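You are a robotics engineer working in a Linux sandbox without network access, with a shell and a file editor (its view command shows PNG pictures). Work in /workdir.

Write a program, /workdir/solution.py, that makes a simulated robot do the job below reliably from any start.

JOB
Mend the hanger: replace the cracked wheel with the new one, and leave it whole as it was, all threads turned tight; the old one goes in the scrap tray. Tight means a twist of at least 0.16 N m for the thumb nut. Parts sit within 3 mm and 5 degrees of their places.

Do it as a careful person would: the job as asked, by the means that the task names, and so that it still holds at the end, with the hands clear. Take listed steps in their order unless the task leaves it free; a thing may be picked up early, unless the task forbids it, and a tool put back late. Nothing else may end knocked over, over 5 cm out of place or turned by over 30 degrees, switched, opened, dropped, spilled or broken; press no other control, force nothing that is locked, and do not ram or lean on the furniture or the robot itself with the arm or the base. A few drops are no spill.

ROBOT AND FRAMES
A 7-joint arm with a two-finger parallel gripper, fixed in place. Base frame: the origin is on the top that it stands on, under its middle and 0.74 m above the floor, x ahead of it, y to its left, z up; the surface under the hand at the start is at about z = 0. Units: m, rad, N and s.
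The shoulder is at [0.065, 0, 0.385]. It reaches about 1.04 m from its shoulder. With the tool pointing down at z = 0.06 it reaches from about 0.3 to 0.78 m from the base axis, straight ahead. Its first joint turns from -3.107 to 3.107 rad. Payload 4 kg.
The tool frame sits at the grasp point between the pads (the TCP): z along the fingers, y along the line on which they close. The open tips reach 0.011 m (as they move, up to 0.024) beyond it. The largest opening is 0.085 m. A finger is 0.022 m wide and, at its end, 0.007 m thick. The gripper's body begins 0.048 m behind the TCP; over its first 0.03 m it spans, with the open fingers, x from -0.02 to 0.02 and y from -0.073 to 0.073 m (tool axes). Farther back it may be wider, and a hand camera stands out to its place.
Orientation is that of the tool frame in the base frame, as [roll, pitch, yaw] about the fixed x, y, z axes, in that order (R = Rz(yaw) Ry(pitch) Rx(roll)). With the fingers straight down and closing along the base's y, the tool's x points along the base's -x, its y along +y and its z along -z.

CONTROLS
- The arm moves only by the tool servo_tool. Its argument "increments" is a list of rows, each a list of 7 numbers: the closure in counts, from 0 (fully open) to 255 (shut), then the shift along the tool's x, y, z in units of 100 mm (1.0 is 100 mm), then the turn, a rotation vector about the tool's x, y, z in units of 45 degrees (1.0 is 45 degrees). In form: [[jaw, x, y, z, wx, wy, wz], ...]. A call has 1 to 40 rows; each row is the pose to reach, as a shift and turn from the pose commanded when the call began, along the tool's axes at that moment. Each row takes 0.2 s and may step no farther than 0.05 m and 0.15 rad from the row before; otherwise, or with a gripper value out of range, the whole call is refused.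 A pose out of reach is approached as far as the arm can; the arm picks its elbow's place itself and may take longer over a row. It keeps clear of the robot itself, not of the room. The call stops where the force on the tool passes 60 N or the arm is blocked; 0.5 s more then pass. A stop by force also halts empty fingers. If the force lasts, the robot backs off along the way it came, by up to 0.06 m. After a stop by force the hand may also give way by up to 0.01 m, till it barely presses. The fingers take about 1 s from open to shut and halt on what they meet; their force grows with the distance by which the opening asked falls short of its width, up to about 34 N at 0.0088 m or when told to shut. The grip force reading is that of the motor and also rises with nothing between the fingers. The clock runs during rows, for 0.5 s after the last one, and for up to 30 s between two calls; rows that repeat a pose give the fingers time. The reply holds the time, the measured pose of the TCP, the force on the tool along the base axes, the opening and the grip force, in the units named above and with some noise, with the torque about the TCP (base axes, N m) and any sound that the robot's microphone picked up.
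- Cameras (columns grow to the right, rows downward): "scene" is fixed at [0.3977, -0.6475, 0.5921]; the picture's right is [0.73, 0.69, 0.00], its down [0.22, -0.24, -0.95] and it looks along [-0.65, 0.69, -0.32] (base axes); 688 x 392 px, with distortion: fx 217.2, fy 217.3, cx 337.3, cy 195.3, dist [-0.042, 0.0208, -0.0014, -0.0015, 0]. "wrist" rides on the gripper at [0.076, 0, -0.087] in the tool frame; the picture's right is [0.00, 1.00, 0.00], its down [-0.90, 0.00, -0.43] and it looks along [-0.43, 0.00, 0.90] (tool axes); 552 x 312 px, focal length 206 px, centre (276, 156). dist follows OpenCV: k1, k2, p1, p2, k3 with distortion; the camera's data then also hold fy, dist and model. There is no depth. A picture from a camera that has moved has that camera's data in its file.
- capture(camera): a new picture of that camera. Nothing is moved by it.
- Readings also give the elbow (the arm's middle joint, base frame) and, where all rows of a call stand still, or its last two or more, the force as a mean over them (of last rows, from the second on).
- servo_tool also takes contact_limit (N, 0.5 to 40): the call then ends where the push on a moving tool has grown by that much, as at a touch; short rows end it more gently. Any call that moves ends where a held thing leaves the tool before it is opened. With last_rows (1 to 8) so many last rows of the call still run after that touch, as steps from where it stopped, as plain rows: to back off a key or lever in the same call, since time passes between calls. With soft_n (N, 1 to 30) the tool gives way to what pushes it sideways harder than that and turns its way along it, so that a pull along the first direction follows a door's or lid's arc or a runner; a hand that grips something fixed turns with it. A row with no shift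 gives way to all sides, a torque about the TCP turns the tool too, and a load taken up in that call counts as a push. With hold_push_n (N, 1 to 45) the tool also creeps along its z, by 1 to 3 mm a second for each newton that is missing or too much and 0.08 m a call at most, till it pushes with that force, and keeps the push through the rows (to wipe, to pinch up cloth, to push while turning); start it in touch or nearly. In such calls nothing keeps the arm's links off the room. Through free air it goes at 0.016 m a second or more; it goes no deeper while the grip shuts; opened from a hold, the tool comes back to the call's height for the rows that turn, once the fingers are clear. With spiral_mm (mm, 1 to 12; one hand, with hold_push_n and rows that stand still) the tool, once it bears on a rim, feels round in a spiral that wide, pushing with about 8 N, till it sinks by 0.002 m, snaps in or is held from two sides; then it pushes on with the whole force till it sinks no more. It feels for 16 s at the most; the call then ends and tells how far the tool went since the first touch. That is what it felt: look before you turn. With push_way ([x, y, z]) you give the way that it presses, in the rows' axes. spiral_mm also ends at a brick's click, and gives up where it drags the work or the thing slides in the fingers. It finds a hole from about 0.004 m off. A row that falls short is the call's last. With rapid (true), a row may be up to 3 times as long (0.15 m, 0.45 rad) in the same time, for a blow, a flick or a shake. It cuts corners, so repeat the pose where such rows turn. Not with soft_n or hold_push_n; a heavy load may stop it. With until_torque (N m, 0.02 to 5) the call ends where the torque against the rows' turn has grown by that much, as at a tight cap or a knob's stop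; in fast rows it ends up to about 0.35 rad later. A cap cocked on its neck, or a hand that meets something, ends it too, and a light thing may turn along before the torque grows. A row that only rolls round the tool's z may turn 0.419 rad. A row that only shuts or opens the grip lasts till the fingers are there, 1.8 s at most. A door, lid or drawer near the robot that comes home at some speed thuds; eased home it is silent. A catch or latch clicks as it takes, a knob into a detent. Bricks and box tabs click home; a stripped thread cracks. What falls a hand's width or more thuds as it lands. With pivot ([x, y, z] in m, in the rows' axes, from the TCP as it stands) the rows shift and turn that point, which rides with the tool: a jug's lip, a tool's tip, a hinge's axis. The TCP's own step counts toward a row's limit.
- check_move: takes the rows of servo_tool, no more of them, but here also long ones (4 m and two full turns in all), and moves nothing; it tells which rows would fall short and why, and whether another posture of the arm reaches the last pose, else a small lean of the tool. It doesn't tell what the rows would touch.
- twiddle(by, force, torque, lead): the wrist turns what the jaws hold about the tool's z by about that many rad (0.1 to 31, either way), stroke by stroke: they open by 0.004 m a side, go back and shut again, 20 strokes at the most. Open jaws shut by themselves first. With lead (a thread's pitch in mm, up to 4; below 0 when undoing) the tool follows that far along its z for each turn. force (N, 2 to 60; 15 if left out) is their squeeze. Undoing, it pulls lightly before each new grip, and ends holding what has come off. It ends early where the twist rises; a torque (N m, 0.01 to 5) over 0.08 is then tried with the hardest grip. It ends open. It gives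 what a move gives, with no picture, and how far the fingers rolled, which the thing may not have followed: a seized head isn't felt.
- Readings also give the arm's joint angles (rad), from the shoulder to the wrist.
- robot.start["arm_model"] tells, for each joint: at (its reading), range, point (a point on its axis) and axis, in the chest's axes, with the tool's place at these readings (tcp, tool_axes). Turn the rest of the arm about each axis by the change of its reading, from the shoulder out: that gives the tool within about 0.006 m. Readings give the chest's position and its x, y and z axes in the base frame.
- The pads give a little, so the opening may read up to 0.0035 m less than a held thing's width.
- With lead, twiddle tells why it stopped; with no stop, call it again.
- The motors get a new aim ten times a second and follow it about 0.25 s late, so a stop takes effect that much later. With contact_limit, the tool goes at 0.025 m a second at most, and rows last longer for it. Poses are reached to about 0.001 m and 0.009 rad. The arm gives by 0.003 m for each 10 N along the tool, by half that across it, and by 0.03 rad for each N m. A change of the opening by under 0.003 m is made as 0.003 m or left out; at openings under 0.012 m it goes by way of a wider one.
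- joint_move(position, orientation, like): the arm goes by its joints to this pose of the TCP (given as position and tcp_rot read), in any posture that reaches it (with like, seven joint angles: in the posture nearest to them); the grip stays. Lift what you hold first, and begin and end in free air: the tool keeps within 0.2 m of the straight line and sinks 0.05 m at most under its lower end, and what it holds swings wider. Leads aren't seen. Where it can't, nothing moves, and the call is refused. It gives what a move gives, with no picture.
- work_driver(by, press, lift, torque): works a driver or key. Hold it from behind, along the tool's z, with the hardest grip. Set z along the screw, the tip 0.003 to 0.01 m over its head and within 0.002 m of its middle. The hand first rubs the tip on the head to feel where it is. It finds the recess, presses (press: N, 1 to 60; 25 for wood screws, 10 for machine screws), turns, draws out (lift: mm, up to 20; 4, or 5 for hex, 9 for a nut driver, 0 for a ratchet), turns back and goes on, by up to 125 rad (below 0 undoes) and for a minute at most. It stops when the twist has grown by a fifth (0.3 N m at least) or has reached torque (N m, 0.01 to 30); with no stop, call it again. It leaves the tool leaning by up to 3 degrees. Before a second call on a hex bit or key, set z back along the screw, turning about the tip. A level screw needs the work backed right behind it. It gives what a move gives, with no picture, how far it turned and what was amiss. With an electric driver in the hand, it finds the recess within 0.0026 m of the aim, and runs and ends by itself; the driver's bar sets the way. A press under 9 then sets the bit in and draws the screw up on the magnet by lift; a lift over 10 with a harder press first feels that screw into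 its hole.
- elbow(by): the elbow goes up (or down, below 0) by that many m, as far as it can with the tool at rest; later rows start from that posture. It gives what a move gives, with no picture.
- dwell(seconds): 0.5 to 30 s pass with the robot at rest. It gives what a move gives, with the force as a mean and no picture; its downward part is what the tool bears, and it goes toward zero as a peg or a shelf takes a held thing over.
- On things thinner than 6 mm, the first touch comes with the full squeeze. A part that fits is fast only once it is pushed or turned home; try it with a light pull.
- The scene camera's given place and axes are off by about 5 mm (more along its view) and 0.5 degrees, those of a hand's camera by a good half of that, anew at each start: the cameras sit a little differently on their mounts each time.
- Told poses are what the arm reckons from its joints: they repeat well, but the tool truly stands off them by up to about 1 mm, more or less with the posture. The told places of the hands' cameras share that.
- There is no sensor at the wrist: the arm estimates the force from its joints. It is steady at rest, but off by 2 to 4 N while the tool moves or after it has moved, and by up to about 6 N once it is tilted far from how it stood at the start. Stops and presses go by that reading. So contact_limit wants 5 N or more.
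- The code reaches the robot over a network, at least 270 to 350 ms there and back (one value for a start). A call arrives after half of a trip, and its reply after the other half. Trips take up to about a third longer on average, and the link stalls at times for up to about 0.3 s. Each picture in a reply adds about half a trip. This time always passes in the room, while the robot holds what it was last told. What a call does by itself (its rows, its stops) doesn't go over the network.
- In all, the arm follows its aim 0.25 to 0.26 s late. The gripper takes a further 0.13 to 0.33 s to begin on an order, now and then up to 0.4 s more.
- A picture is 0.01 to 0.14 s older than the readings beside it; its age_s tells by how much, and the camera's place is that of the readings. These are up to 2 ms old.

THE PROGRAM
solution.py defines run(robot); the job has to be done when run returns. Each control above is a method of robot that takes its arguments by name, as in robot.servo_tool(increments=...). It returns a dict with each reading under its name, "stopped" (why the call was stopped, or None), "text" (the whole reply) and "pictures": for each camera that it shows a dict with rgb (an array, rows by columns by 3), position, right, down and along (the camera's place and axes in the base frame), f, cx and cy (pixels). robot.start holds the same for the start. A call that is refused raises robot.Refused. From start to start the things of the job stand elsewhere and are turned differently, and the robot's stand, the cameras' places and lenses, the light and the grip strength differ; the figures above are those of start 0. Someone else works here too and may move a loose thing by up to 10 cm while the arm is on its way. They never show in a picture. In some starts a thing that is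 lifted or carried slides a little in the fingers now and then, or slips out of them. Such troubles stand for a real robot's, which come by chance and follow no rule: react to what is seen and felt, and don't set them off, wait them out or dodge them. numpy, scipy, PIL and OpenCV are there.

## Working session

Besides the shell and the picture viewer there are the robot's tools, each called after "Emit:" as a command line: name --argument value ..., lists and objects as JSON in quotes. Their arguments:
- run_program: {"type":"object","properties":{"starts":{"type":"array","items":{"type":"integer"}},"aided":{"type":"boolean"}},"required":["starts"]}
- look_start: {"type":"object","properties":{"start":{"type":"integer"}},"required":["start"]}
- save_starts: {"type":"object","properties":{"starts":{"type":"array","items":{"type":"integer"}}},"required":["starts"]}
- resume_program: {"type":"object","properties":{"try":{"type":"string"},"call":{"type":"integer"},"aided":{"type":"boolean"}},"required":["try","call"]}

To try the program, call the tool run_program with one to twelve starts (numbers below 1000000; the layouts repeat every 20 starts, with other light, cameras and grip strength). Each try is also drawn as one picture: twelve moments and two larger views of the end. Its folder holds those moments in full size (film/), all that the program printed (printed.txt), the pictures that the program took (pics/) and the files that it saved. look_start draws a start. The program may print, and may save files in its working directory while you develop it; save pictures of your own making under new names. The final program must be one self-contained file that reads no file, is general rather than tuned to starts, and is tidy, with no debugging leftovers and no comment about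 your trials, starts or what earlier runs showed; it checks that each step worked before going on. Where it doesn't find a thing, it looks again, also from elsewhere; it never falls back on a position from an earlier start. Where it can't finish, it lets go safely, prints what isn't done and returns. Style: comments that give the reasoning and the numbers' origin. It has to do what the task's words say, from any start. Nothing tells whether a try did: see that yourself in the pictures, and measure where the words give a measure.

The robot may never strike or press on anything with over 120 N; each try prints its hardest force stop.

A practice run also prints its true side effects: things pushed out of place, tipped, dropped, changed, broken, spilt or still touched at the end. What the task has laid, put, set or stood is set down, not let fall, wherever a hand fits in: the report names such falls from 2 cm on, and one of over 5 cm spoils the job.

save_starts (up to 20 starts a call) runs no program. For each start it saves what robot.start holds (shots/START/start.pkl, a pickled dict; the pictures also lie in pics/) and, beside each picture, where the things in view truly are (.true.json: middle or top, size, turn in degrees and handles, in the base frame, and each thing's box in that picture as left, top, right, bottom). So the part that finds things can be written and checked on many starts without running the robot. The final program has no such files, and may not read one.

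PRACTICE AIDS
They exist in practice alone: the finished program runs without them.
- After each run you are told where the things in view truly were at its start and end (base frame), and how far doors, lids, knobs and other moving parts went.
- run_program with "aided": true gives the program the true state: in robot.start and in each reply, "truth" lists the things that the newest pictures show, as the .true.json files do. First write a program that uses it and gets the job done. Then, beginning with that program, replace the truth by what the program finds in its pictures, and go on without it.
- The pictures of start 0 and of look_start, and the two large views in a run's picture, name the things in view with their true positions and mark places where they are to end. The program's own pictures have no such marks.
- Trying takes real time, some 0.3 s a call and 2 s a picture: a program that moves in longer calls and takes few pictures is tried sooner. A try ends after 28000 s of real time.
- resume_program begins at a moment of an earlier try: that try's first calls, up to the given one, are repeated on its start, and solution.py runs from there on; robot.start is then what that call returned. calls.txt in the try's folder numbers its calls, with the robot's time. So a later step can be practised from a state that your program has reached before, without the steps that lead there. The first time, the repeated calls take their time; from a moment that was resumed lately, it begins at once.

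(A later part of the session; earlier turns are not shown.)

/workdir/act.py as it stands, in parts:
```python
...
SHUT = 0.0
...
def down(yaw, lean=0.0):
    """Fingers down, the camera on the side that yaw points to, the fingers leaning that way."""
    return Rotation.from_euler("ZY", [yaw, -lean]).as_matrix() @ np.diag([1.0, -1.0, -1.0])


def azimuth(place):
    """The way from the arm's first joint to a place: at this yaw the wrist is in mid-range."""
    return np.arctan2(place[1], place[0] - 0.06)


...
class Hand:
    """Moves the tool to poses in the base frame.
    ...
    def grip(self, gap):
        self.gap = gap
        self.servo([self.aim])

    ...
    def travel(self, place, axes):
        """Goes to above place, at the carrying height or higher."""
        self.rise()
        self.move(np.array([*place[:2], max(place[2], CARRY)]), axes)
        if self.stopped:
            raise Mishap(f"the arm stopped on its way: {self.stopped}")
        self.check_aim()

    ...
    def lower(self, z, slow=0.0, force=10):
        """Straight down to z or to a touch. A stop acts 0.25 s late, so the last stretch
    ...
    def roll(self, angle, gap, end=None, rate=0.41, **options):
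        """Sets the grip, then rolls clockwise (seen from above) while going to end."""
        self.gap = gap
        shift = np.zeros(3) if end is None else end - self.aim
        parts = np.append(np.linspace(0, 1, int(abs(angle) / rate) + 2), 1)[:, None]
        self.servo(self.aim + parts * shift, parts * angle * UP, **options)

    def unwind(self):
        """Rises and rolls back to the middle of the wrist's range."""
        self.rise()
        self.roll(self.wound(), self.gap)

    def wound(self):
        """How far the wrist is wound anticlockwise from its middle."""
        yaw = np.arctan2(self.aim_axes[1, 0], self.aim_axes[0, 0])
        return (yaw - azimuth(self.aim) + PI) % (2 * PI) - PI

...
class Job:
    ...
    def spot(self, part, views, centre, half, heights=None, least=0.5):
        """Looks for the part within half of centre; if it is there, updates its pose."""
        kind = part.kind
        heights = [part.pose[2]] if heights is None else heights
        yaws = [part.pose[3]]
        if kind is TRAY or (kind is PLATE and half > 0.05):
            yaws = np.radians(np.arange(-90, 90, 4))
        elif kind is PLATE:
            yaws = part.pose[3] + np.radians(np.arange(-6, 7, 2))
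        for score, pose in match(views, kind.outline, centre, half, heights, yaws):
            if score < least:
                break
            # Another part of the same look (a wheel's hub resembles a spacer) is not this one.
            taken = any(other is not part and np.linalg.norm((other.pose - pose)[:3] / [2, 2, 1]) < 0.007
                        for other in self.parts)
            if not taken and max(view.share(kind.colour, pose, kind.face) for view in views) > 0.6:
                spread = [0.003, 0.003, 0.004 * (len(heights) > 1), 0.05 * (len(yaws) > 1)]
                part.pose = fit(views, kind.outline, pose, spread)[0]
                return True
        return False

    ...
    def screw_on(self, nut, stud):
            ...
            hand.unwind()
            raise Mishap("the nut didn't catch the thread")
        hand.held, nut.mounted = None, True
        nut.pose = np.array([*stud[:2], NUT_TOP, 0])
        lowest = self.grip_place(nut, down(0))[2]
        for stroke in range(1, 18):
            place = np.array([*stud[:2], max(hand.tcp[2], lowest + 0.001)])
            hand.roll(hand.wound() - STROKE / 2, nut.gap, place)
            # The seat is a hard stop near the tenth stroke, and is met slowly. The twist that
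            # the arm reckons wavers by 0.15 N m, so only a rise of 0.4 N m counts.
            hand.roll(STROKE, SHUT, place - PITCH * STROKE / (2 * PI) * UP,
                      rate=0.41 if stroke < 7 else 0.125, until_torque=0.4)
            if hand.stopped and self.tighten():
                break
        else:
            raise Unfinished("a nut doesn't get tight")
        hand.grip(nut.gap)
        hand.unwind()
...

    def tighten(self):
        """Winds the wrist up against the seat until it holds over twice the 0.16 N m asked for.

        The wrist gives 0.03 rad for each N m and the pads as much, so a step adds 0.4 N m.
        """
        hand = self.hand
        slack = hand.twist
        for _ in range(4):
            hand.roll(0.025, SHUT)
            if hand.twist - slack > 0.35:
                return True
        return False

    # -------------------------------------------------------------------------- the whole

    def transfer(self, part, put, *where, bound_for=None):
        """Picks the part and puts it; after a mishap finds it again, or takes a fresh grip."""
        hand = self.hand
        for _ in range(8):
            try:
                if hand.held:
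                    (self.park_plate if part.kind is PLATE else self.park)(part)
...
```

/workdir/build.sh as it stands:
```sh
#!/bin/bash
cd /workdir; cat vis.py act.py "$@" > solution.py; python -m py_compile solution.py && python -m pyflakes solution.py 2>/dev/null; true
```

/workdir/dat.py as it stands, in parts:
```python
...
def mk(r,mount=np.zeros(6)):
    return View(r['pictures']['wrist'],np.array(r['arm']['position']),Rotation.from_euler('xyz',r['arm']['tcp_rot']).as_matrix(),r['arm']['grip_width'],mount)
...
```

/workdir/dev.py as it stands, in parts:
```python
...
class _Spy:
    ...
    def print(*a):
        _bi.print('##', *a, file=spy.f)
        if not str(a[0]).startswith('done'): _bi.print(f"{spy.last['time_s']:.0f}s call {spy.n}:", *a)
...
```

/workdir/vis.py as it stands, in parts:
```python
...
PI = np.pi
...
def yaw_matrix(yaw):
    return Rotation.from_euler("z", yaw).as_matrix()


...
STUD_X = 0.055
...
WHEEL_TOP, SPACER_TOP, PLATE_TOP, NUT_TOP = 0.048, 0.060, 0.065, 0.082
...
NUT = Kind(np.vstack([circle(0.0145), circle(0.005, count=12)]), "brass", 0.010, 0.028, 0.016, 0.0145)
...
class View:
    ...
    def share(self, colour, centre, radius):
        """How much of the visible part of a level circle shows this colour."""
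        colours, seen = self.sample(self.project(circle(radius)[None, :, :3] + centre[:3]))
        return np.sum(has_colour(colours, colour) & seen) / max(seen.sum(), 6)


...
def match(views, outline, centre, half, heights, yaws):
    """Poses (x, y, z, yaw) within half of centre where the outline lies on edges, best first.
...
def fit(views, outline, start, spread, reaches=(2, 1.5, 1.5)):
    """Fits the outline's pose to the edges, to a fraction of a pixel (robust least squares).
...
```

```bash
cd /workdir && f=$(ls -d runs/013*230*); ls $f $f/film | head -60; cat $f/printed.txt | tail -30; f=$(ls -d runs/013*119*); sed -e 's/\[//g; s/\]//g; s/, / /g' $f/full.txt | awk '/done: fit the cover plate/{p=1} p' | grep -E "tighten|39 unti|spot nut|hold=|anchored/move" | cut -c1-250
```

```text
runs/013_start230:
calls.txt
film
film.png
full.txt
log.pkl
pics
printed.txt
solution.py

runs/013_start230/film:
00_0s.png
01_26s.png
02_65s.png
03_88s.png
04_129s.png
05_169s.png
06_238s.png
07_300s.png
08_414s.png
09_515s.png
10_679s.png
11_737s.png
409s call 165: the fingers missed the spacer; trying again
left: [] 737s 277 calls
   spot nut True 511.0 49.7 16.0 -1.4
   spot nut True 510.5 50.8 16.0 -1.4
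206 527s screw_on/roll 14 hold=5 p 555.7 190.4 98.4 r 3.141 0.005 -1.935 F -2.8 0.6 5.0 Tz 0.11 w 27.4 gf 41 q7 -2.011 el 0.643 <thumb nut 555 190 81 2 t0>
207 528s screw_on/is_anchored/move 2 p 555.7 190.4 98.4 r 3.141 0.005 -1.935 F 0.5 2.2 -4.3 Tz 0.09 w 27.4 gf 41 q7 -2.009 el 0.643 <thumb nut 555 190 81 2 t0>
222 615s screw_on/roll 39 unti=0.4 p 555.9 191.4 89.7 r -3.141 0.003 -1.925 F -2.4 0.3 -0.9 Tz 0.27 w 27.4 gf 41 q7 -1.997 el 0.6373 <thumb nut 555 190 74 -88 t0>
224 623s screw_on/roll 39 unti=0.4 p 556.2 189.3 89.3 r 3.14 -0.005 2.421 F -0.7 -0.6 -1.4 Tz 0.01 w 28.9 gf 41 q7 1.269 el 0.5378 stopped in row 4: the torque grew by the amount asked; the commanded p <thumb nut 555 190 74 -98 t0>
225 625s screw_on/tighten/roll 3 p 556.2 189.3 89.3 r 3.14 -0.005 2.417 F -0.2 -1.2 -1.2 Tz 0.56 w 28.9 gf 41 q7 1.265 el 0.5379 <thumb nut 555 190 74 -98 t0>
   spot nut True 557.3 189.8 85.0 0.0
   spot nut True 411.5 49.7 16.0 -1.4
   spot nut True 411.2 49.3 16.0 -1.4
243 667s screw_on/roll 14 hold=5 p 445.6 190.3 99.3 r -3.142 0.0 -1.848 F -2.3 -1.5 3.8 Tz 0.12 w 27.4 gf 41 q7 -1.475 el 0.6509 <thumb nut 445 190 81 97 t0>
244 668s screw_on/is_anchored/move 2 p 445.6 190.3 99.3 r 3.141 0.0 -1.846 F 0.1 -0.6 -8.2 Tz 0.07 w 27.4 gf 41 q7 -1.473 el 0.6521 <thumb nut 445 190 81 97 t0>
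259 749s screw_on/roll 39 unti=0.4 p 445.6 190.0 90.1 r -3.141 0.002 -1.827 F -0.3 -2.2 -0.2 Tz 0.05 w 27.4 gf 41 q7 -1.525 el 0.6589 <thumb nut 445 190 74 8 t0>
261 756s screw_on/roll 39 unti=0.4 p 445.6 190.0 90.3 r -3.138 0.0 2.585 F 0.0 0.7 -0.1 Tz -0.02 w 28.5 gf 41 q7 1.463 el 0.662 stopped in row 4: the torque grew by the amount asked; the commanded p <thumb nut 445 190 74 0 t0>
262 758s screw_on/tighten/roll 3 p 445.6 190.0 90.3 r -3.14 0.0 2.576 F 1.0 -0.4 -0.4 Tz 0.56 w 28.9 gf 41 q7 1.456 el 0.662 <thumb nut 445 190 74 0 t0>
   spot nut True 446.8 189.9 83.4 0.0
## done: screw on and tighten the nuts
```

```bash
cd /workdir && f=$(ls -d runs/013*119*); sed -e 's/\[//g; s/\]//g; s/, / /g' $f/full.txt | awk '/done: take off the spacer/{p=1} /done: fit the new wheel/{p=0} p' | cut -c1-230; sed -e 's/\[//g; s/\]//g; s/, / /g' $f/full.txt | grep unscrew | head -32 | cut -c1-200
```

```text
## done: take off the spacer
131 348s pick/grip 1 p 600.0 50.7 124.6 r -3.14 0.004 0.0 F -1.1 -0.7 -1.0 Tz 0.12 w 74.5 gf 0 q7 0.056 el 0.6549
132 350s pick/travel/move 5 p 552.8 189.6 125.3 r -3.141 -0.197 0.365 F -0.3 0.0 0.5 Tz 0.05 w 74.5 gf 0 q7 0.113 el 0.689
133 354s pick/lower 17 cont=10 p 553.3 188.9 52.5 r -3.141 -0.197 0.365 F -0.5 -0.1 0.3 Tz 0.07 w 74.5 gf 0 q7 0.124 el 0.6409 <ked wheel 555 190 39 0 t0>
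134 357s pick/grip 1 p 553.4 189.0 52.3 r -3.141 -0.197 0.365 F -0.5 -0.0 0.0 Tz 0.05 w 54.3 gf 40 q7 0.124 el 0.64 <ked wheel 555 190 39 0 t0>
135 360s pick/rise/move 3 cont=25 p 553.1 188.9 125.0 r -3.141 -0.197 0.365 F -0.6 -0.3 -2.5 Tz 0.07 w 54.3 gf 40 q7 0.108 el 0.6888 <ked wheel 555 190 112 0 t0>
136 362s scrap/look_at/travel/move 5 p 674.2 241.7 182.4 r -3.141 -0.199 0.373 F -0.8 -0.8 -1.3 Tz 0.12 w 54.3 gf 40 q7 0.068 el 0.647 <ked wheel 676 243 169 1 t0>
137 PIC 11 scrap/look_at/look
   match (0.84 750 271 35 -35) (0.64 775 269 35 1501)
   spot tray True 750.3 270.7 35.0 -60.1
138 365s scrap/set_down/travel/move 4 p 747.6 270.0 124.4 r -3.141 -0.199 0.373 F -0.5 -0.1 -0.8 Tz 0.16 w 54.3 gf 40 q7 0.051 el 0.5489 <ked wheel 749 271 111 1 t0>
139 371s scrap/set_down/lower 27 cont=10 p 749.0 270.5 26.3 r -3.141 -0.201 0.373 F -2.2 -0.5 5.9 Tz 0.22 w 54.3 gf 40 q7 0.052 el 0.4891 <ked wheel 751 271 13 1 t0> <crap tray 750 271 17 -3 t0>
140 373s scrap/set_down/release/grip 1 p 748.8 270.4 26.2 r -3.141 -0.197 0.373 F -0.7 0.0 1.1 Tz 0.24 w 74.5 gf 0 q7 0.052 el 0.4891 <ked wheel 750 271 13 1 t0> <crap tray 750 271 18 -3 t0>
141 374s scrap/set_down/rise/move 4 p 747.9 270.4 125.5 r -3.141 -0.199 0.373 F -0.6 -0.5 -0.3 Tz 0.03 w 74.5 gf 0 q7 0.045 el 0.5489
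142 376s scrap/look_at/travel/move 3 p 685.6 245.3 143.0 r -3.141 -0.199 0.373 F 0.4 -0.3 -0.8 Tz 0.16 w 74.5 gf 0 q7 0.061 el 0.6199
143 PIC 12 scrap/look_at/look
   match (0.96 751 271 22 374) (0.27 778 225 22 374)
   spot cracked wheel True 751.1 271.0 22.0 373.7
## done: put the cracked wheel in the tray
144 377s pick/grip 1 p 686.0 245.2 142.7 r -3.141 -0.197 0.373 F 0.4 -0.2 -0.8 Tz 0.16 w 74.5 gf 0 q7 0.061 el 0.619
145 379s pick/travel/move 6 p 805.1 128.1 124.7 r -3.14 -0.257 0.173 F -0.2 0.5 -0.2 Tz 0.0 w 74.5 gf 0 q7 0.065 el 0.5469
146 PIC 13 pick/look
   match (0.82 806 131 18 -1) (0.15 789 139 18 -1)
   spot new wheel True 806.1 131.0 18.0 -1.4
147 381s pick/travel/move 2 p 802.6 130.6 125.3 r 3.142 -0.258 0.174 F 0.2 -0.6 -0.7 Tz 0.15 w 74.5 gf 0 q7 0.061 el 0.5498
148 386s pick/lower 22 cont=10 p 802.5 130.4 23.8 r -3.142 -0.257 0.175 F -0.6 0.5 1.1 Tz -0.04 w 74.5 gf 0 q7 0.066 el 0.488 <wheel 806 131 9 49 t0>
149 388s pick/grip 1 p 802.5 130.4 24.1 r -3.142 -0.257 0.175 F -0.4 0.6 1.4 Tz -0.03 w 54.3 gf 40 q7 0.066 el 0.4889 <wheel 806 131 9 49 t0>
150 PIC 14 pick/look
   match (0.73 806 131 18 -1) (0.15 796 145 18 -1)
   spot new wheel True 806.0 130.8 18.0 -1.4
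151 394s pick/rise/move 4 cont=25 p 802.5 130.5 125.4 r -3.142 -0.257 0.175 F -0.9 0.0 -2.1 Tz -0.07 w 54.3 gf 39 q7 0.058 el 0.55 <wheel 806 131 110 49 t0>
## the new wheel needs an upright grip; trying again
152 396s park/look_at/travel/move 9 p 518.4 42.3 154.1 r -3.142 -0.253 0.096 F -0.3 -0.5 -0.7 Tz 0.2 w 54.3 gf 40 q7 0.124 el 0.7319 <wheel 521 43 139 45 t0>
153 PIC 15 park/look_at/look
154 398s park/set_down/travel/move 4 p 597.4 -18.6 124.8 r 3.138 -0.26 0.098 F -0.3 0.5 -0.3 Tz 0.28 w 54.3 gf 40 q7 0.237 el 0.689 <wheel 601 -18 110 45 t0>
155 404s park/set_down/lower 26 cont=10 p 598.1 -18.8 23.9 r 3.141 -0.26 0.098 F -2.4 -0.1 8.0 Tz -0.07 w 54.3 gf 40 q7 0.251 el 0.6169 <wheel 602 -18 9 45 t0>
156 406s park/set_down/release/grip 1 p 598.1 -18.8 24.0 r 3.138 -0.26 0.098 F -0.8 -0.2 0.7 Tz -0.04 w 74.5 gf 0 q7 0.25 el 0.618 <wheel 602 -18 9 45 t0>
157 408s park/set_down/rise/move 4 p 596.8 -18.5 125.0 r 3.138 -0.26 0.098 F 0.6 0.5 -0.3 Tz -0.05 w 74.5 gf 0 q7 0.232 el 0.6901
158 409s pick/grip 1 p 596.8 -18.5 124.5 r 3.14 -0.26 0.098 F 0.6 0.5 -0.2 Tz -0.05 w 74.5 gf 0 q7 0.232 el 0.6891
159 410s pick/travel/move 3 p 600.7 -17.8 124.4 r 3.14 0.0 -0.002 F -0.7 -0.7 0.5 Tz -0.06 w 74.5 gf 0 q7 0.101 el 0.6579
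160 PIC 16 pick/look
   match (0.9 602 -18 18 92) (0.15 618 -6 18 92)
   spot new wheel True 602.2 -18.3 18.0 92.2
161 412s pick/travel/move 2 p 602.7 -18.2 124.6 r 3.14 -0.002 -0.002 F -1.4 -0.5 -0.1 Tz -0.08 w 74.5 gf 0 q7 0.101 el 0.657
162 417s pick/lower 22 cont=10 p 603.0 -17.9 21.7 r 3.14 -0.002 -0.002 F -0.5 -1.8 0.8 Tz 0.07 w 74.5 gf 0 q7 0.11 el 0.5911 <wheel 602 -18 9 45 t0>
163 419s pick/grip 1 p 602.9 -17.8 22.1 r 3.141 -0.002 -0.002 F -0.6 -1.8 0.9 Tz 0.07 w 53.2 gf 40 q7 0.11 el 0.592 <wheel 602 -18 9 45 t0>
164 PIC 17 pick/look
   match (0.73 602 -18 18 92) (0.21 609 -19 18 92)
   spot new wheel True 602.3 -17.9 18.0 92.2
165 425s pick/rise/move 4 cont=25 p 602.5 -18.3 125.4 r 3.14 -0.002 -0.002 F -1.2 -0.9 -2.7 Tz 0.1 w 53.2 gf 40 q7 0.098 el 0.6581 <wheel 601 -18 112 45 t0>
166 427s mount/slide_on/travel/move 7 p 555.9 189.7 125.5 r -3.14 0.0 0.0 F -0.8 -1.1 -1.8 Tz 0.04 w 53.2 gf 40 q7 -0.272 el 0.6629 <wheel 555 190 112 45 t0>
167 435s mount/slide_on/lower 33 cont=8 p 556.8 190.3 51.8 r -3.14 0.0 -0.002 F -2.1 -1.2 4.3 Tz 0.07 w 53.2 gf 40 q7 -0.264 el 0.618 <wheel 555 190 39 45 t0>
168 437s mount/release/grip 1 p 556.8 190.3 51.8 r -3.14 0.0 0.0 F -0.4 -0.6 0.4 Tz 0.08 w 74.5 gf 0 q7 -0.264 el 0.618 <wheel 555 190 39 45 t0>
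169 438s mount/rise/move 3 p 556.5 189.7 125.4 r -3.14 0.0 0.0 F -0.8 -0.1 -1.7 Tz -0.02 w 74.5 gf 0 q7 -0.274 el 0.663
20 48s pick/unscrew/roll 14 p 554.9 190.4 92.4 r 3.14 0.0 2.67 F -1.9 0.0 1.0 Tz 0.12 w 27.4 gf 41 q7 1.761 el 0.6111 <thumb nut 555 190 75 -96 t0>
21 49s pick/unscrew/is_anchored/move 2 p 554.9 190.4 92.4 r -3.142 0.0 2.668 F -0.1 0.5 -11.2 Tz 0.09 w 27.4 gf 41 q7 1.761 el 0.6111 <thumb nut 555 190 75 -96 t0>
22 50s pick/unscrew/is_anchored 1 p 554.9 190.4 92.4 r -3.14 -0.002 2.667 F -4.2 -1.8 -3.3 Tz 0.1 w 27.4 gf 41 q7 1.761 el 0.6111 <thumb nut 555 190 75 -96 t0>
23 56s pick/unscrew/roll 14 p 555.6 189.6 92.0 r -3.14 0.0 -1.934 F 0.4 -0.2 -0.8 Tz 0.18 w 43.7 gf 0 q7 -1.59 el 0.5842 <thumb nut 555 190 75 -96 t0>
24 62s pick/unscrew/roll 14 p 554.7 190.3 92.6 r -3.141 0.002 2.676 F -3.6 1.3 -4.1 Tz 0.01 w 27.4 gf 41 q7 1.607 el 0.5781 <thumb nut 555 190 76 176 t0>
25 63s pick/unscrew/is_anchored/move 2 p 554.7 190.3 92.6 r -3.141 0.002 2.676 F -0.5 2.8 -13.4 Tz 0.02 w 27.4 gf 41 q7 1.607 el 0.5781 <thumb nut 555 190 76 176 t0>
26 64s pick/unscrew/is_anchored 1 p 554.7 190.3 92.6 r -3.141 0.002 2.676 F -3.6 1.1 -4.0 Tz 0.01 w 27.4 gf 41 q7 1.607 el 0.5781 <thumb nut 555 190 76 176 t0>
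27 70s pick/unscrew/roll 14 p 555.9 190.2 93.6 r 3.142 0.002 -1.938 F 0.7 -0.3 1.0 Tz 0.05 w 43.3 gf 0 q7 -1.583 el 0.5809 <thumb nut 555 190 76 176 t0>
28 75s pick/unscrew/roll 14 p 555.5 189.7 94.7 r 3.142 0.0 2.669 F -1.5 0.5 -1.0 Tz 0.01 w 27.4 gf 41 q7 1.62 el 0.5822 <thumb nut 555 190 77 86 t0>
29 76s pick/unscrew/is_anchored/move 2 p 555.5 189.7 94.7 r 3.142 0.0 2.669 F 1.7 1.9 -11.2 Tz 0.02 w 27.4 gf 41 q7 1.62 el 0.5831 <thumb nut 555 190 77 85 t0>
30 78s pick/unscrew/is_anchored 1 p 555.5 189.7 94.7 r 3.142 0.0 2.667 F -1.4 0.3 -2.0 Tz 0.02 w 27.4 gf 41 q7 1.62 el 0.5831 <thumb nut 555 190 77 85 t0>
31 83s pick/unscrew/roll 14 p 556.0 189.9 94.4 r -3.14 0.0 -1.934 F -0.3 0.1 -0.4 Tz 0.18 w 43.3 gf 0 q7 -1.613 el 0.59 <thumb nut 555 190 77 86 t0>
32 88s pick/unscrew/roll 14 p 555.1 189.9 94.9 r -3.141 0.003 2.665 F -0.3 -0.4 -1.0 Tz 0.02 w 27.4 gf 40 q7 1.616 el 0.5841 <thumb nut 555 190 78 -5 t0>
33 89s pick/unscrew/is_anchored/move 2 p 555.1 189.9 94.9 r 3.14 0.003 2.665 F 3.0 1.4 -11.0 Tz 0.04 w 27.4 gf 41 q7 1.616 el 0.5851 <thumb nut 555 190 78 -5 t0>
34 90s pick/unscrew/is_anchored 1 p 555.1 189.9 94.9 r -3.141 0.003 2.665 F 0.5 0.1 -4.0 Tz 0.03 w 27.4 gf 41 q7 1.616 el 0.5851 <thumb nut 555 190 78 -5 t0>
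35 96s pick/unscrew/roll 14 p 555.7 190.2 95.6 r 3.14 0.003 -1.932 F -0.2 -1.1 -0.7 Tz 0.33 w 43.3 gf 0 q7 -1.595 el 0.587 <thumb nut 555 190 78 -5 t0>
36 101s pick/unscrew/roll 14 p 555.3 189.8 96.0 r -3.141 0.004 2.672 F -0.3 -0.2 -0.3 Tz 0.0 w 27.4 gf 41 q7 1.618 el 0.5842 <thumb nut 555 190 79 -95 t0>
37 102s pick/unscrew/is_anchored/move 2 p 555.3 189.8 96.0 r -3.141 0.003 2.67 F 2.9 1.3 -10.0 Tz -0.02 w 27.4 gf 41 q7 1.618 el 0.584 <thumb nut 555 190 79 -95 t0>
38 103s pick/unscrew/is_anchored 1 p 555.3 189.8 96.0 r -3.141 0.003 2.67 F -0.2 -0.4 -0.8 Tz -0.01 w 27.4 gf 40 q7 1.618 el 0.584 <thumb nut 555 190 79 -95 t0>
39 109s pick/unscrew/roll 14 p 555.5 189.8 96.5 r 3.14 0.002 -1.936 F 0.4 -0.3 -1.0 Tz 0.14 w 43.3 gf 0 q7 -1.597 el 0.586 <thumb nut 555 190 79 -95 t0>
40 114s pick/unscrew/roll 14 p 554.8 190.0 96.8 r 3.14 0.002 2.671 F -3.4 0.0 -1.6 Tz 0.05 w 27.4 gf 41 q7 1.618 el 0.5841 <thumb nut 555 190 80 175 t0>
41 115s pick/unscrew/is_anchored/move 2 p 554.8 190.0 96.8 r 3.14 0.002 2.669 F -0.3 1.5 -11.2 Tz 0.08 w 27.4 gf 41 q7 1.618 el 0.5841 <thumb nut 555 190 80 175 t0>
42 116s pick/unscrew/is_anchored 1 p 554.8 190.0 96.8 r 3.14 0.002 2.669 F -3.6 -0.1 -1.6 Tz 0.08 w 27.4 gf 41 q7 1.62 el 0.5841 <thumb nut 555 190 80 175 t0>
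43 121s pick/unscrew/roll 14 p 555.8 190.3 96.9 r -3.14 0.003 -1.932 F -1.0 -0.3 -0.8 Tz 0.09 w 43.3 gf 0 q7 -1.609 el 0.5909 <thumb nut 555 190 80 175 t0>
44 127s pick/unscrew/roll 14 p 555.4 190.0 97.6 r -3.141 0.002 2.667 F -0.7 0.0 -1.0 Tz 0.14 w 27.4 gf 40 q7 1.621 el 0.586 <thumb nut 555 190 81 85 t0>
45 128s pick/unscrew/is_anchored/move 2 p 555.4 190.0 97.6 r -3.141 0.002 2.665 F 2.7 1.6 -11.0 Tz 0.15 w 27.4 gf 41 q7 1.623 el 0.5861 <thumb nut 555 190 81 85 t0>
46 129s pick/unscrew/is_anchored 1 p 555.5 190.0 97.6 r -3.141 0.002 2.665 F -0.5 -0.1 -1.7 Tz 0.15 w 27.4 gf 41 q7 1.623 el 0.5861 <thumb nut 555 190 81 85 t0>
47 134s pick/unscrew/roll 14 p 555.7 189.9 98.1 r -3.141 0.004 -1.936 F -0.4 -0.7 -0.2 Tz 0.2 w 43.3 gf 0 q7 -1.613 el 0.5919 <thumb nut 555 190 81 85 t0>
48 140s pick/unscrew/roll 14 p 555.4 190.1 98.4 r 3.141 0.003 2.667 F -1.7 -0.7 -1.9 Tz 0.05 w 27.4 gf 41 q7 1.616 el 0.5849 <thumb nut 555 190 83 -5 t0>
49 141s pick/unscrew/is_anchored/move 2 p 555.4 190.0 98.4 r -3.142 0.004 2.665 F 1.5 0.8 -11.7 Tz 0.04 w 27.4 gf 41 q7 1.616 el 0.5849 <thumb nut 555 190 83 -5 t0>
50 142s pick/unscrew/is_anchored 1 p 555.4 190.1 98.4 r -3.142 0.004 2.665 F -1.6 -0.8 -3.0 Tz 0.04 w 27.4 gf 41 q7 1.616 el 0.5849 <thumb nut 555 190 83 -5 t0>
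51 147s pick/unscrew/roll 14 p 555.7 189.9 98.7 r 3.141 0.002 -1.935 F -0.8 -0.9 0.0 Tz -0.1 w 43.3 gf 0 q7 -1.616 el 0.5929 <thumb nut 555 190 83 -5 t0>
```

```bash
cd /workdir && cat > probe.py <<'EOF'


def run(robot):
    hand = Hand(robot)
    def nut_truth(r, p):
        return [(x['centre'], x['yaw']) for x in r.get('truth', []) if 'centre' in x and 'nut' in x['name'] and np.linalg.norm(np.array(x['centre'][:2]) - p[:2]) < 0.02]
    last = {}
    rd = hand.read
    def read(r): last['r'] = r; rd(r)
    hand.read = read
    for p, yaw in (([0.355, 0.190, 0.0923], 2.714), ([0.245, 0.190, 0.0927], 2.979)):
        p = np.array(p)
        hand.grip(0.043)
        hand.travel(p, down(azimuth(p)))
        hand.roll(hand.wound() - ((yaw - azimuth(p) + PI) % (2*PI) - PI), 0.043)
        hand.travel(p, down(yaw))
        hand.lower(p[2])
        print('open', hand.twist, nut_truth(last['r'], p))
        hand.grip(SHUT)
        print('shut', hand.twist, hand.opening, nut_truth(last['r'], p))
        for i in range(30):
            hand.roll(-0.012, SHUT)
            print(i, last['r']['tcp_rot'][2], hand.twist, hand.opening, [t[1] for t in nut_truth(last['r'], p)])
        for i in range(36):
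            hand.roll(0.012, SHUT)
            print(' +', i, last['r']['tcp_rot'][2], hand.twist, hand.opening, [t[1] for t in nut_truth(last['r'], p)], [l for l in last['r']['text'].split('\n') if 'sound' in l or 'crack' in l])
            if hand.twist > 0.9: break
        hand.grip(0.043)
        hand.unwind()
    print([x for x in last['r'].get('truth', []) if 'nut' in x['name']])
EOF
./build.sh probe.py; tail -3 runs/013_start230/calls.txt
```

```text
275 733.5 s capture
276 735.3 s servo_tool
277 736.9 s servo_tool
```

Emit:
resume_program --try "013_start230" --call 277 --aided true

```text
start 230: the program ran to its end; ended at 959 s after 150 calls; force stops 0; side effects: none; picture: runs/014_start230/film.png
truly, at the start (base frame, m): wheel middle [0.245, 0.19, 0.039], turned 0.0 degrees; wheel middle [0.478, 0.069, 0.009], turned 66.0 degrees; hanger cover plate middle [0.3, 0.19, 0.063], turned 0.0 degrees; thumb nut middle [0.245, 0.19, 0.074], turned 0.0 degrees; thumb nut middle [0.355, 0.19, 0.074], turned 0.0 degrees; cracked wheel middle [0.355, 0.19, 0.039], turned 0.0 degrees; scrap top [0.597, 0.282, 0.004], turned 121.0 degrees; leaflet middle [0.243, 0.465, 0.133], turned 4.0 degrees; plate rest middle [0.04, 0.3, 0.01], turned 0.0 degrees
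truly, at the end (base frame, m): wheel middle [0.245, 0.19, 0.039], turned 0.0 degrees; wheel middle [0.355, 0.19, 0.039], turned 70.0 degrees; hanger cover plate middle [0.3, 0.191, 0.063], turned 0.0 degrees; thumb nut middle [0.245, 0.19, 0.074], turned -116.0 degrees; thumb nut middle [0.355, 0.19, 0.074], turned -129.0 degrees; cracked wheel middle [0.598, 0.283, 0.013], turned 0.0 degrees; scrap top [0.597, 0.282, 0.004], turned 121.0 degrees; plate rest middle [0.04, 0.3, 0.01], turned 0.0 degrees; leaflet middle [0.243, 0.465, 0.133], turned 4.0 degrees; scrap tray middle [0.597, 0.282, 0.018], turned 121.0 degrees
.002 0.16 0.028 [-116.0]
1 3.009 0.21 0.0275 [-116.0]
2 3.023 0.15 0.0275 [-116.0]
3 3.034 0.09 0.0275 [-116.0]
4 3.042 0.03 0.0275 [-116.0]
5 3.051 -0.09 0.0272 [-116.0]
6 3.057 -0.15 0.0272 [-116.0]
7 3.07 -0.21 0.0272 [-116.0]
8 3.078 -0.19 0.0272 [-116.0]
9 3.093 -0.22 0.0272 [-115.0]
10 3.103 -0.19 0.0272 [-114.0]
11 3.117 -0.18 0.0272 [-114.0]
12 3.127 -0.23 0.0272 [-113.0]
13 -3.14 -0.16 0.0272 [-112.0]
14 -3.131 -0.22 0.0272 [-112.0]
15 -3.116 -0.21 0.0272 [-111.0]
16 -3.107 -0.24 0.0272 [-111.0]
17 -3.089 -0.18 0.0272 [-110.0]
18 -3.081 -0.21 0.0272 [-109.0]
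19 -3.07 -0.21 0.0272 [-109.0]
20 -3.056 -0.28 0.0272 [-108.0]
21 -3.045 -0.29 0.0272 [-107.0]
22 -3.035 -0.26 0.0272 [-107.0]
23 -3.016 -0.27 0.0272 [-106.0]
24 -3.005 -0.28 0.0272 [-105.0]
25 -2.995 -0.28 0.0272 [-104.0]
26 -2.984 -0.18 0.0272 [-104.0]
27 -2.973 -0.18 0.0272 [-103.0]
28 -2.957 -0.17 0.0272 [-102.0]
29 -2.944 -0.2 0.0272 [-102.0]
 + 0 -2.95 0.16 0.0272 [-102.0] []
 + 1 -2.955 0.21 0.0272 [-102.0] []
 + 2 -2.967 0.21 0.0272 [-103.0] []
 + 3 -2.979 0.17 0.0272 [-103.0] []
 + 4 -2.992 0.19 0.0272 [-104.0] []
 + 5 -3.002 0.19 0.0272 [-105.0] []
 + 6 -3.012 0.17 0.0272 [-105.0] []
 + 7 -3.032 0.17 0.0272 [-106.0] []
 + 8 -3.042 0.2 0.0272 [-107.0] []
 + 9 -3.053 0.25 0.0272 [-108.0] []
 + 10 -3.063 0.29 0.0272 [-108.0] []
 + 11 -3.072 0.25 0.0272 [-109.0] []
 + 12 -3.087 0.25 0.0272 [-110.0] []
 + 13 -3.098 0.23 0.0272 [-110.0] []
 + 14 -3.107 0.25 0.0272 [-111.0] []
 + 15 -3.122 0.25 0.0272 [-111.0] []
 + 16 -3.131 0.26 0.0272 [-112.0] []
 + 17 3.136 0.15 0.0272 [-113.0] []
 + 18 3.126 0.2 0.0272 [-113.0] []
 + 19 3.11 0.17 0.0272 [-114.0] []
 + 20 3.102 0.24 0.0272 [-115.0] []
 + 21 3.091 0.29 0.0272 [-115.0] []
 + 22 3.075 0.33 0.0272 [-116.0] []
 + 23 3.067 0.36 0.0272 [-116.0] []
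 + 24 3.06 0.59 0.0272 [-117.0] []
 + 25 3.049 0.71 0.0272 [-117.0] []
 + 26 3.039 0.85 0.0275 [-117.0] []
 + 27 3.032 0.9 0.0275 [-117.0] []
 + 28 3.02 0.78 0.0275 [-117.0] []
 + 29 3.005 0.74 0.0275 [-117.0] []
 + 30 2.99 0.75 0.028 [-117.0] []
 + 31 2.981 0.74 0.028 [-117.0] []
 + 32 2.969 0.67 0.028 [-117.0] []
 + 33 2.957 0.63 0.028 [-117.0] []
 + 34 2.941 0.65 0.0285 [-117.0] []
 + 35 2.932 0.63 0.0285 [-117.0] []
[{'name': 'thumb nut', 'centre': [0.245, 0.19, 0.074], 'size': [0.029, 0.029, 0.016], 'yaw': -116.0, 'tilt': 0, 'foot_top_z': [0.066, 0.082]}, {'name': 'thumb nut', 'centre': [0.355, 0.19, 0.074], 'size': [0.029, 0.029, 0.016], 'yaw': -129.0, 'tilt': 0, 'foot_top_z': [0.066, 0.082]}]
```

```bash
cd /workdir && head -72 runs/014_start230/printed.txt | cut -c1-100
```

```text
open -0.01 [([0.355, 0.19, 0.074], -129.0)]
shut 0.01 0.0285 [([0.355, 0.19, 0.074], -129.0)]
0 2.732 0.08 0.0285 [-129.0]
1 2.744 0.07 0.028 [-129.0]
2 2.754 0.09 0.028 [-129.0]
3 2.767 0.19 0.028 [-129.0]
4 2.78 0.16 0.028 [-129.0]
5 2.796 0.19 0.0275 [-129.0]
6 2.806 0.18 0.0275 [-129.0]
7 2.815 0.03 0.0275 [-129.0]
8 2.824 -0.06 0.0275 [-129.0]
9 2.836 -0.17 0.0272 [-129.0]
10 2.841 -0.24 0.0272 [-129.0]
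11 2.85 -0.29 0.0272 [-129.0]
12 2.866 -0.28 0.0272 [-128.0]
13 2.874 -0.32 0.0272 [-127.0]
14 2.892 -0.33 0.0272 [-127.0]
15 2.9 -0.31 0.0272 [-126.0]
16 2.909 -0.3 0.0272 [-126.0]
17 2.922 -0.31 0.0272 [-125.0]
18 2.937 -0.29 0.0272 [-124.0]
19 2.945 -0.3 0.0272 [-124.0]
20 2.958 -0.26 0.0272 [-123.0]
21 2.976 -0.24 0.0272 [-122.0]
22 2.984 -0.27 0.0272 [-122.0]
23 2.993 -0.28 0.0272 [-121.0]
24 3.007 -0.3 0.0272 [-120.0]
25 3.023 -0.31 0.0272 [-120.0]
26 3.031 -0.35 0.0272 [-119.0]
27 3.042 -0.4 0.0272 [-119.0]
28 3.059 -0.45 0.0272 [-118.0]
29 3.07 -0.37 0.0272 [-117.0]
 + 0 3.07 -0.19 0.0272 [-117.0] []
 + 1 3.068 -0.02 0.0272 [-117.0] []
 + 2 3.051 0.16 0.0272 [-118.0] []
 + 3 3.041 0.21 0.0272 [-119.0] []
 + 4 3.03 0.23 0.0272 [-119.0] []
 + 5 3.014 0.23 0.0272 [-120.0] []
 + 6 3.004 0.23 0.0272 [-121.0] []
 + 7 2.993 0.26 0.0272 [-121.0] []
 + 8 2.983 0.26 0.0272 [-122.0] []
 + 9 2.967 0.28 0.0272 [-122.0] []
 + 10 2.958 0.22 0.0272 [-123.0] []
 + 11 2.942 0.28 0.0272 [-124.0] []
 + 12 2.934 0.35 0.0272 [-124.0] []
 + 13 2.924 0.35 0.0272 [-125.0] []
 + 14 2.907 0.33 0.0272 [-126.0] []
 + 15 2.899 0.36 0.0272 [-126.0] []
 + 16 2.884 0.28 0.0272 [-127.0] []
 + 17 2.875 0.26 0.0272 [-128.0] []
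 + 18 2.859 0.31 0.0272 [-128.0] []
 + 19 2.85 0.31 0.0272 [-129.0] []
 + 20 2.841 0.5 0.0272 [-129.0] []
 + 21 2.831 0.52 0.0272 [-129.0] []
 + 22 2.824 0.66 0.0272 [-129.0] []
 + 23 2.815 0.73 0.0275 [-129.0] []
 + 24 2.803 0.79 0.0275 [-129.0] []
 + 25 2.789 0.74 0.0275 [-129.0] []
 + 26 2.775 0.67 0.028 [-129.0] []
 + 27 2.766 0.73 0.028 [-129.0] []
 + 28 2.752 0.65 0.028 [-129.0] []
 + 29 2.74 0.62 0.028 [-129.0] []
 + 30 2.723 0.62 0.0285 [-129.0] []
 + 31 2.714 0.6 0.0285 [-129.0] []
 + 32 2.7 0.53 0.0285 [-129.0] []
 + 33 2.691 0.5 0.0285 [-129.0] []
 + 34 2.672 0.47 0.0288 [-129.0] []
 + 35 2.662 0.5 0.0288 [-129.0] []
open 0.0 [([0.245, 0.19, 0.074], -116.0)]
shut 0.11 0.028 [([0.245, 0.19, 0.074], -116.0)]
0 3.002 0.16 0.028 [-116.0]
1 3.009 0.21 0.0275 [-116.0]
```

```bash
cd /workdir && grep -ho "gf [0-9]*" runs/01[0-3]_*/full.txt | sort | uniq -c | sort -k3n | awk '{printf "%s:%s ", $3,$1}'; cat > probe.py <<'EOF'


def run(robot):
    hand = Hand(robot)
    def nut_truth(r, p):
        return [x['yaw'] for x in r.get('truth', []) if 'centre' in x and 'nut' in x['name'] and np.linalg.norm(np.array(x['centre'][:2]) - p[:2]) < 0.02]
    last = {}
    rd = hand.read
    def read(r): last['r'] = r; rd(r)
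    hand.read = read
    for p in ([0.355, 0.190, 0.0923],):
        p = np.array(p)
        hand.grip(0.043)
        hand.travel(p, down(azimuth(p)))
        hand.roll(hand.wound() + 1.5, 0.043)
        hand.travel(p, down(azimuth(p) - 1.5))
        hand.lower(p[2])
        hand.grip(SHUT)
        out = []
        for i in range(32):
            hand.roll(-0.06 if i < 24 else -0.2, SHUT)
            out.append((nut_truth(last['r'], p)[0], hand.twist))
        print('undo', out); out = []
        for i in range(36):
            hand.roll(0.2 if i < 8 else 0.06, SHUT)
            out.append((nut_truth(last['r'], p)[0], hand.twist))
            if hand.twist > 0.6: break
        print('do', out)
        hand.grip(0.043)
        out = []
        for i in range(10):
            hand.roll(-0.06, 0.043); out.append(hand.twist)
        for i in range(10):
            hand.roll(0.06, 0.043); out.append(hand.twist)
        print('air', out)
        hand.unwind()
EOF
./build.sh probe.py
```

```text
0:1033 1:2 26:3 30:1 32:38 33:12 34:53 35:102 36:70 37:49 38:35 39:46 40:84 41:189 42:93 43:150 44:30 
```

Emit:
resume_program --try "013_start230" --call 277 --aided true

```text
start 230: the program ran to its end; ended at 880 s after 97 calls; force stops 0; side effects: none; picture: runs/015_start230/film.png
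truly, at the start (base frame, m): wheel middle [0.245, 0.19, 0.039], turned 0.0 degrees; wheel middle [0.478, 0.069, 0.009], turned 66.0 degrees; hanger cover plate middle [0.3, 0.19, 0.063], turned 0.0 degrees; thumb nut middle [0.245, 0.19, 0.074], turned 0.0 degrees; thumb nut middle [0.355, 0.19, 0.074], turned 0.0 degrees; cracked wheel middle [0.355, 0.19, 0.039], turned 0.0 degrees; scrap top [0.597, 0.282, 0.004], turned 121.0 degrees; leaflet middle [0.243, 0.465, 0.133], turned 4.0 degrees; plate rest middle [0.04, 0.3, 0.01], turned 0.0 degrees
truly, at the end (base frame, m): wheel middle [0.245, 0.19, 0.039], turned 0.0 degrees; wheel middle [0.355, 0.19, 0.039], turned 70.0 degrees; hanger cover plate middle [0.3, 0.191, 0.063], turned 0.0 degrees; thumb nut middle [0.245, 0.19, 0.074], turned -116.0 degrees; thumb nut middle [0.355, 0.19, 0.074], turned -129.0 degrees; cracked wheel middle [0.598, 0.283, 0.013], turned 0.0 degrees; scrap top [0.597, 0.282, 0.004], turned 121.0 degrees; scrap tray middle [0.597, 0.282, 0.018], turned 121.0 degrees; leaflet middle [0.243, 0.465, 0.133], turned 4.0 degrees; plate rest middle [0.04, 0.3, 0.01], turned 0.0 degrees
undo [(-126.0, -0.37), (-122.0, -0.29), (-119.0, -0.27), (-115.0, -0.19), (-112.0, -0.16), (-109.0, -0.15), (-105.0, -0.11), (-100.0, -0.06), (-89.0, -0.01), (-85.0, -0.04), (-82.0, 0.04), (-78.0, -0.12), (-75.0, -0.09), (-72.0, -0.11), (-68.0, -0.05), (-65.0, 0.01), (-62.0, 0.09), (-58.0, -0.04), (-55.0, 0.08), (-51.0, 0.11), (-48.0, 0.06), (-45.0, 0.09), (-41.0, -0.07), (-38.0, -0.07), (-26.0, -0.01), (-15.0, -0.18), (-4.0, -0.18), (8.0, -0.07), (19.0, -0.13), (31.0, -0.02), (42.0, -0.09), (54.0, -0.14)]
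do [(42.0, 0.02), (31.0, 0.02), (20.0, 0.02), (8.0, -0.05), (-3.0, 0.07), (-15.0, -0.11), (-26.0, -0.05), (-38.0, 0.04), (-41.0, -0.03), (-45.0, 0.04), (-48.0, 0.03), (-51.0, 0.06), (-55.0, 0.01), (-59.0, -0.05), (-62.0, -0.07), (-65.0, -0.02), (-69.0, 0.01), (-72.0, -0.13), (-76.0, -0.07), (-79.0, -0.07), (-83.0, 0.02), (-86.0, 0.05), (-90.0, 0.14), (-93.0, 0.08), (-96.0, -0.03), (-100.0, -0.09), (-103.0, -0.04), (-106.0, 0.02), (-110.0, 0.08), (-113.0, 0.26), (-117.0, 0.19), (-120.0, 0.19), (-123.0, 0.24), (-127.0, 0.31), (-129.0, 0.52), (-129.0, 0.78)]
air [-0.05, 0.1, 0.05, 0.07, -0.02, 0.05, 0.04, 0.06, 0.04, 0.09, -0.07, 0.05, 0.13, 0.05, 0.01, 0.1, 0.15, -0.03, 0.01, 0.04]
```

Emit:
resume_program --try "013_start230" --call 17 --aided true

```text
start 230: the program ran to its end; ended at 177 s after 97 calls; force stops 0; side effects: none; picture: runs/016_start230/film.png
truly, at the start (base frame, m): wheel middle [0.245, 0.19, 0.039], turned 0.0 degrees; wheel middle [0.478, 0.069, 0.009], turned 66.0 degrees; hanger cover plate middle [0.3, 0.19, 0.063], turned 0.0 degrees; thumb nut middle [0.245, 0.19, 0.074], turned 0.0 degrees; thumb nut middle [0.355, 0.19, 0.074], turned 0.0 degrees; cracked wheel middle [0.355, 0.19, 0.039], turned 0.0 degrees; scrap top [0.597, 0.282, 0.004], turned 121.0 degrees; leaflet middle [0.243, 0.465, 0.133], turned 4.0 degrees; plate rest middle [0.04, 0.3, 0.01], turned 0.0 degrees
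truly, at the end (base frame, m): wheel middle [0.245, 0.19, 0.039], turned 0.0 degrees; wheel middle [0.478, 0.069, 0.009], turned 66.0 degrees; hanger cover plate middle [0.3, 0.19, 0.063], turned 0.0 degrees; thumb nut middle [0.245, 0.19, 0.074], turned 0.0 degrees; thumb nut middle [0.355, 0.19, 0.074], turned 2.0 degrees; cracked wheel middle [0.355, 0.19, 0.039], turned 0.0 degrees; scrap top [0.597, 0.282, 0.004], turned 121.0 degrees; scrap tray middle [0.597, 0.282, 0.018], turned 121.0 degrees; leaflet middle [0.243, 0.465, 0.133], turned 4.0 degrees; plate rest middle [0.04, 0.3, 0.01], turned 0.0 degrees
undo [(3.0, -0.25), (6.0, -0.23), (10.0, -0.28), (13.0, -0.32), (17.0, -0.16), (20.0, -0.23), (24.0, -0.04), (28.0, -0.01), (31.0, 0.11), (34.0, 0.06), (38.0, -0.03), (42.0, -0.01), (45.0, -0.05), (48.0, -0.06), (52.0, 0.02), (55.0, -0.02), (59.0, -0.03), (62.0, 0.01), (66.0, 0.08), (69.0, 0.08), (73.0, 0.04), (76.0, 0.01), (79.0, 0.01), (83.0, 0.09), (94.0, 0.01), (106.0, 0.03), (117.0, 0.07), (129.0, 0.04), (140.0, 0.03), (152.0, 0.03), (164.0, 0.1), (175.0, 0.08)]
do [(164.0, 0.02), (153.0, -0.02), (141.0, -0.15), (130.0, -0.09), (119.0, -0.01), (107.0, -0.11), (96.0, -0.1), (84.0, 0.1), (81.0, 0.01), (78.0, -0.01), (74.0, -0.05), (71.0, -0.06), (67.0, -0.09), (64.0, -0.03), (60.0, -0.03), (57.0, -0.06), (54.0, 0.02), (50.0, 0.0), (47.0, 0.11), (44.0, 0.1), (40.0, 0.07), (37.0, 0.07), (34.0, -0.04), (31.0, -0.05), (28.0, -0.06), (27.0, -0.09), (33.0, -0.04), (29.0, -0.11), (26.0, -0.1), (22.0, 0.13), (19.0, 0.19), (15.0, 0.26), (12.0, 0.29), (9.0, 0.18), (6.0, 0.23), (2.0, 0.17)]
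air [-0.14, -0.13, -0.07, -0.03, -0.07, -0.03, 0.0, 0.09, 0.1, 0.01, -0.08, 0.0, -0.03, -0.08, -0.08, -0.15, -0.08, 0.01, -0.05, -0.04]
```

```bash
cd /workdir && python - <<'EOF'
import re
s = open('act.py').read()
old = s[s.index("    def tighten(self):"):s.index("    # -------------------------------------------------------------------------- the whole")]
new = '''    def tighten(self):
        """Turns on in small steps until the nut bears hard on the plate. Says if it does.

        Over its last 0.4 rad the nut drags with about 0.23 N m. Then it stands, and the twist
        peaks at 0.65 to 0.9 N m each time the pads ride over one of its twelve corners. So
        0.5 N m, three times what is asked, tells the seat from the drag and spares the thread.
        """
        twists = []
        while len(twists) < 24:
            self.hand.roll(0.03, SHUT)
            twists.append(self.hand.twist)
            if twists[-1] > 0.5:
                return True
        return np.mean(twists) > 0.25    # a weak grip that kept slipping on the standing nut

'''
s = s.replace(old, new)
s = s.replace('''            # The seat is a hard stop near the tenth stroke, and is met slowly. The twist that
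            # the arm reckons wavers by 0.15 N m, so only a rise of 0.4 N m counts.''',
'''            # The seat is a hard stop, six turns down, and is met slowly. The twist that the
            # arm reckons wavers by 0.15 N m, so only a rise of 0.4 N m counts.''')
s = s.replace('''        if not self.spot(nut, [view], stud, 0.001, NUT_TOP + np.arange(0, 0.012, 0.002)) \\
                or nut.pose[2] > NUT_TOP + 0.004:
''', '''        seen = self.spot(nut, [view], stud, 0, NUT_TOP + np.arange(-0.002, 0.012, 0.001), least=0.4)
        if not seen or nut.pose[2] > NUT_TOP + 0.003:
''')
s = s.replace("spread = [0.003, 0.003, 0.004 * (len(heights) > 1), 0.05 * (len(yaws) > 1)]",
              "spread = [min(half, 0.003)] * 2 + [0.004 * (len(heights) > 1), 0.05 * (len(yaws) > 1)]")
open('act.py','w').write(s)
EOF
./build.sh dev.py; cat dat.py | head -40; cat > t9.py <<'EOF'
import pickle, glob, numpy as np
exec(open('vis.py').read()); exec(open('act.py').read())
from dat import mk
for f in sorted(glob.glob('runs/013*/log.pkl')):
    for r in pickle.load(open(f,'rb')):
        if r['tag'].startswith('screw_on/look_at'):
            v = mk(r, r['mount']); H = r['hanger']
            studs = [H[:3]*[1,1,0] + yaw_matrix(H[3]) @ [x,0,0] for x in (STUD_X,-STUD_X)]
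            st = min(studs, key=lambda s: np.linalg.norm(s[:2]-np.array(r['arm']['position'][:2])))
            c = match([v], NUT.outline, st, 0, NUT_TOP+np.arange(-0.002,0.012,0.001), [0])
            print(f, c[0], fit([v], NUT.outline, c[0][1], [0,0,0.004,0]), v.share('brass', c[0][1], 0.01))
EOF
python t9.py
```

```text
from show import *
from vis import *
def mk(r,mount=np.zeros(6)):
    return View(r['pictures']['wrist'],np.array(r['arm']['position']),Rotation.from_euler('xyz',r['arm']['tcp_rot']).as_matrix(),r['arm']['grip_width'],mount)
def tr(r,n,near=None):
    c=[t for t in r['truth'] if t['name']==n]
    if not c: return None
    return min(c,key=lambda t:np.hypot(*(np.array(t['centre'])[:2]-np.array(r['arm']['position'] if near is None else near)[:2])))
def logs(p): 
    for d in sorted(glob.glob(p)): yield d,pickle.load(open(d+'/log.pkl','rb'))
def draw(v,r,outline,pose,k=2):
    im=cv2.resize(bgr(r),None,fx=k,fy=k,interpolation=cv2.INTER_CUBIC)
    for u in (v.project(place_outline(v,outline,pose)[0])+.5)*k-.5:
        if 0<=u[0]<im.shape[1]-1 and 0<=u[1]<im.shape[0]-1: im[int(round(u[1])),int(round(u[0]))]=(0,255,0)
    return im
def hanger(sx=0.020,ty=0.0565,wx=0.091,wy=0.0175,fx=0.089,fy=-0.030,sy=0.149,rn=0.01425,rh=0.0049,zn=0.082,zb=0.018,tx=0.022):
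    o=[line((sx,0.06),(sx,sy-.002),zb,.006),line((-sx,sy-.002),(-sx,.06),zb,.006),line((sx-.002,sy),(-sx+.002,sy),zb,.006),
       line((wx-.01,wy+(ty-wy)*.01/(wx-tx)),(tx,ty),zb,.006),line((-tx,ty),(-wx+.01,wy+(ty-wy)*.01/(wx-tx)),zb,.006),
       line((-.08,fy),(.08,fy),zb,.006),rectangle(.08,.018,.065,.005)]
    for x in(-.055,.055): o+=[circle(rn,x,zn),circle(rh,x,zn,12)]
    return np.vstack(o)
runs/013_start119/log.pkl (np.float64(0.9073792397975922), array([0.55564911, 0.18987618, 0.082     , 0.        ])) (array([ 5.55649114e-01,  1.89876179e-01,  8.12770545e-02, -5.99964871e-22]), np.float64(0.3958333333333333)) 1.0
runs/013_start119/log.pkl (np.float64(0.8451600670814514), array([0.44564923, 0.19003558, 0.081     , 0.        ])) (array([ 4.45649229e-01,  1.90035577e-01,  8.12715295e-02, -7.21808696e-22]), np.float64(0.625)) 1.0
runs/013_start230/log.pkl (np.float64(0.7709254920482635), array([0.35499592, 0.19008631, 0.082     , 0.        ])) (array([ 3.54995918e-01,  1.90086307e-01,  8.25890495e-02, -7.90371936e-22]), np.float64(0.4583333333333333)) 1.0
runs/013_start230/log.pkl (np.float64(0.7731986939907074), array([0.24499598, 0.19019949, 0.082     , 0.        ])) (array([2.44995977e-01, 1.90199490e-01, 8.18369676e-02, 6.93212999e-22]), np.float64(0.6875)) 1.0
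```

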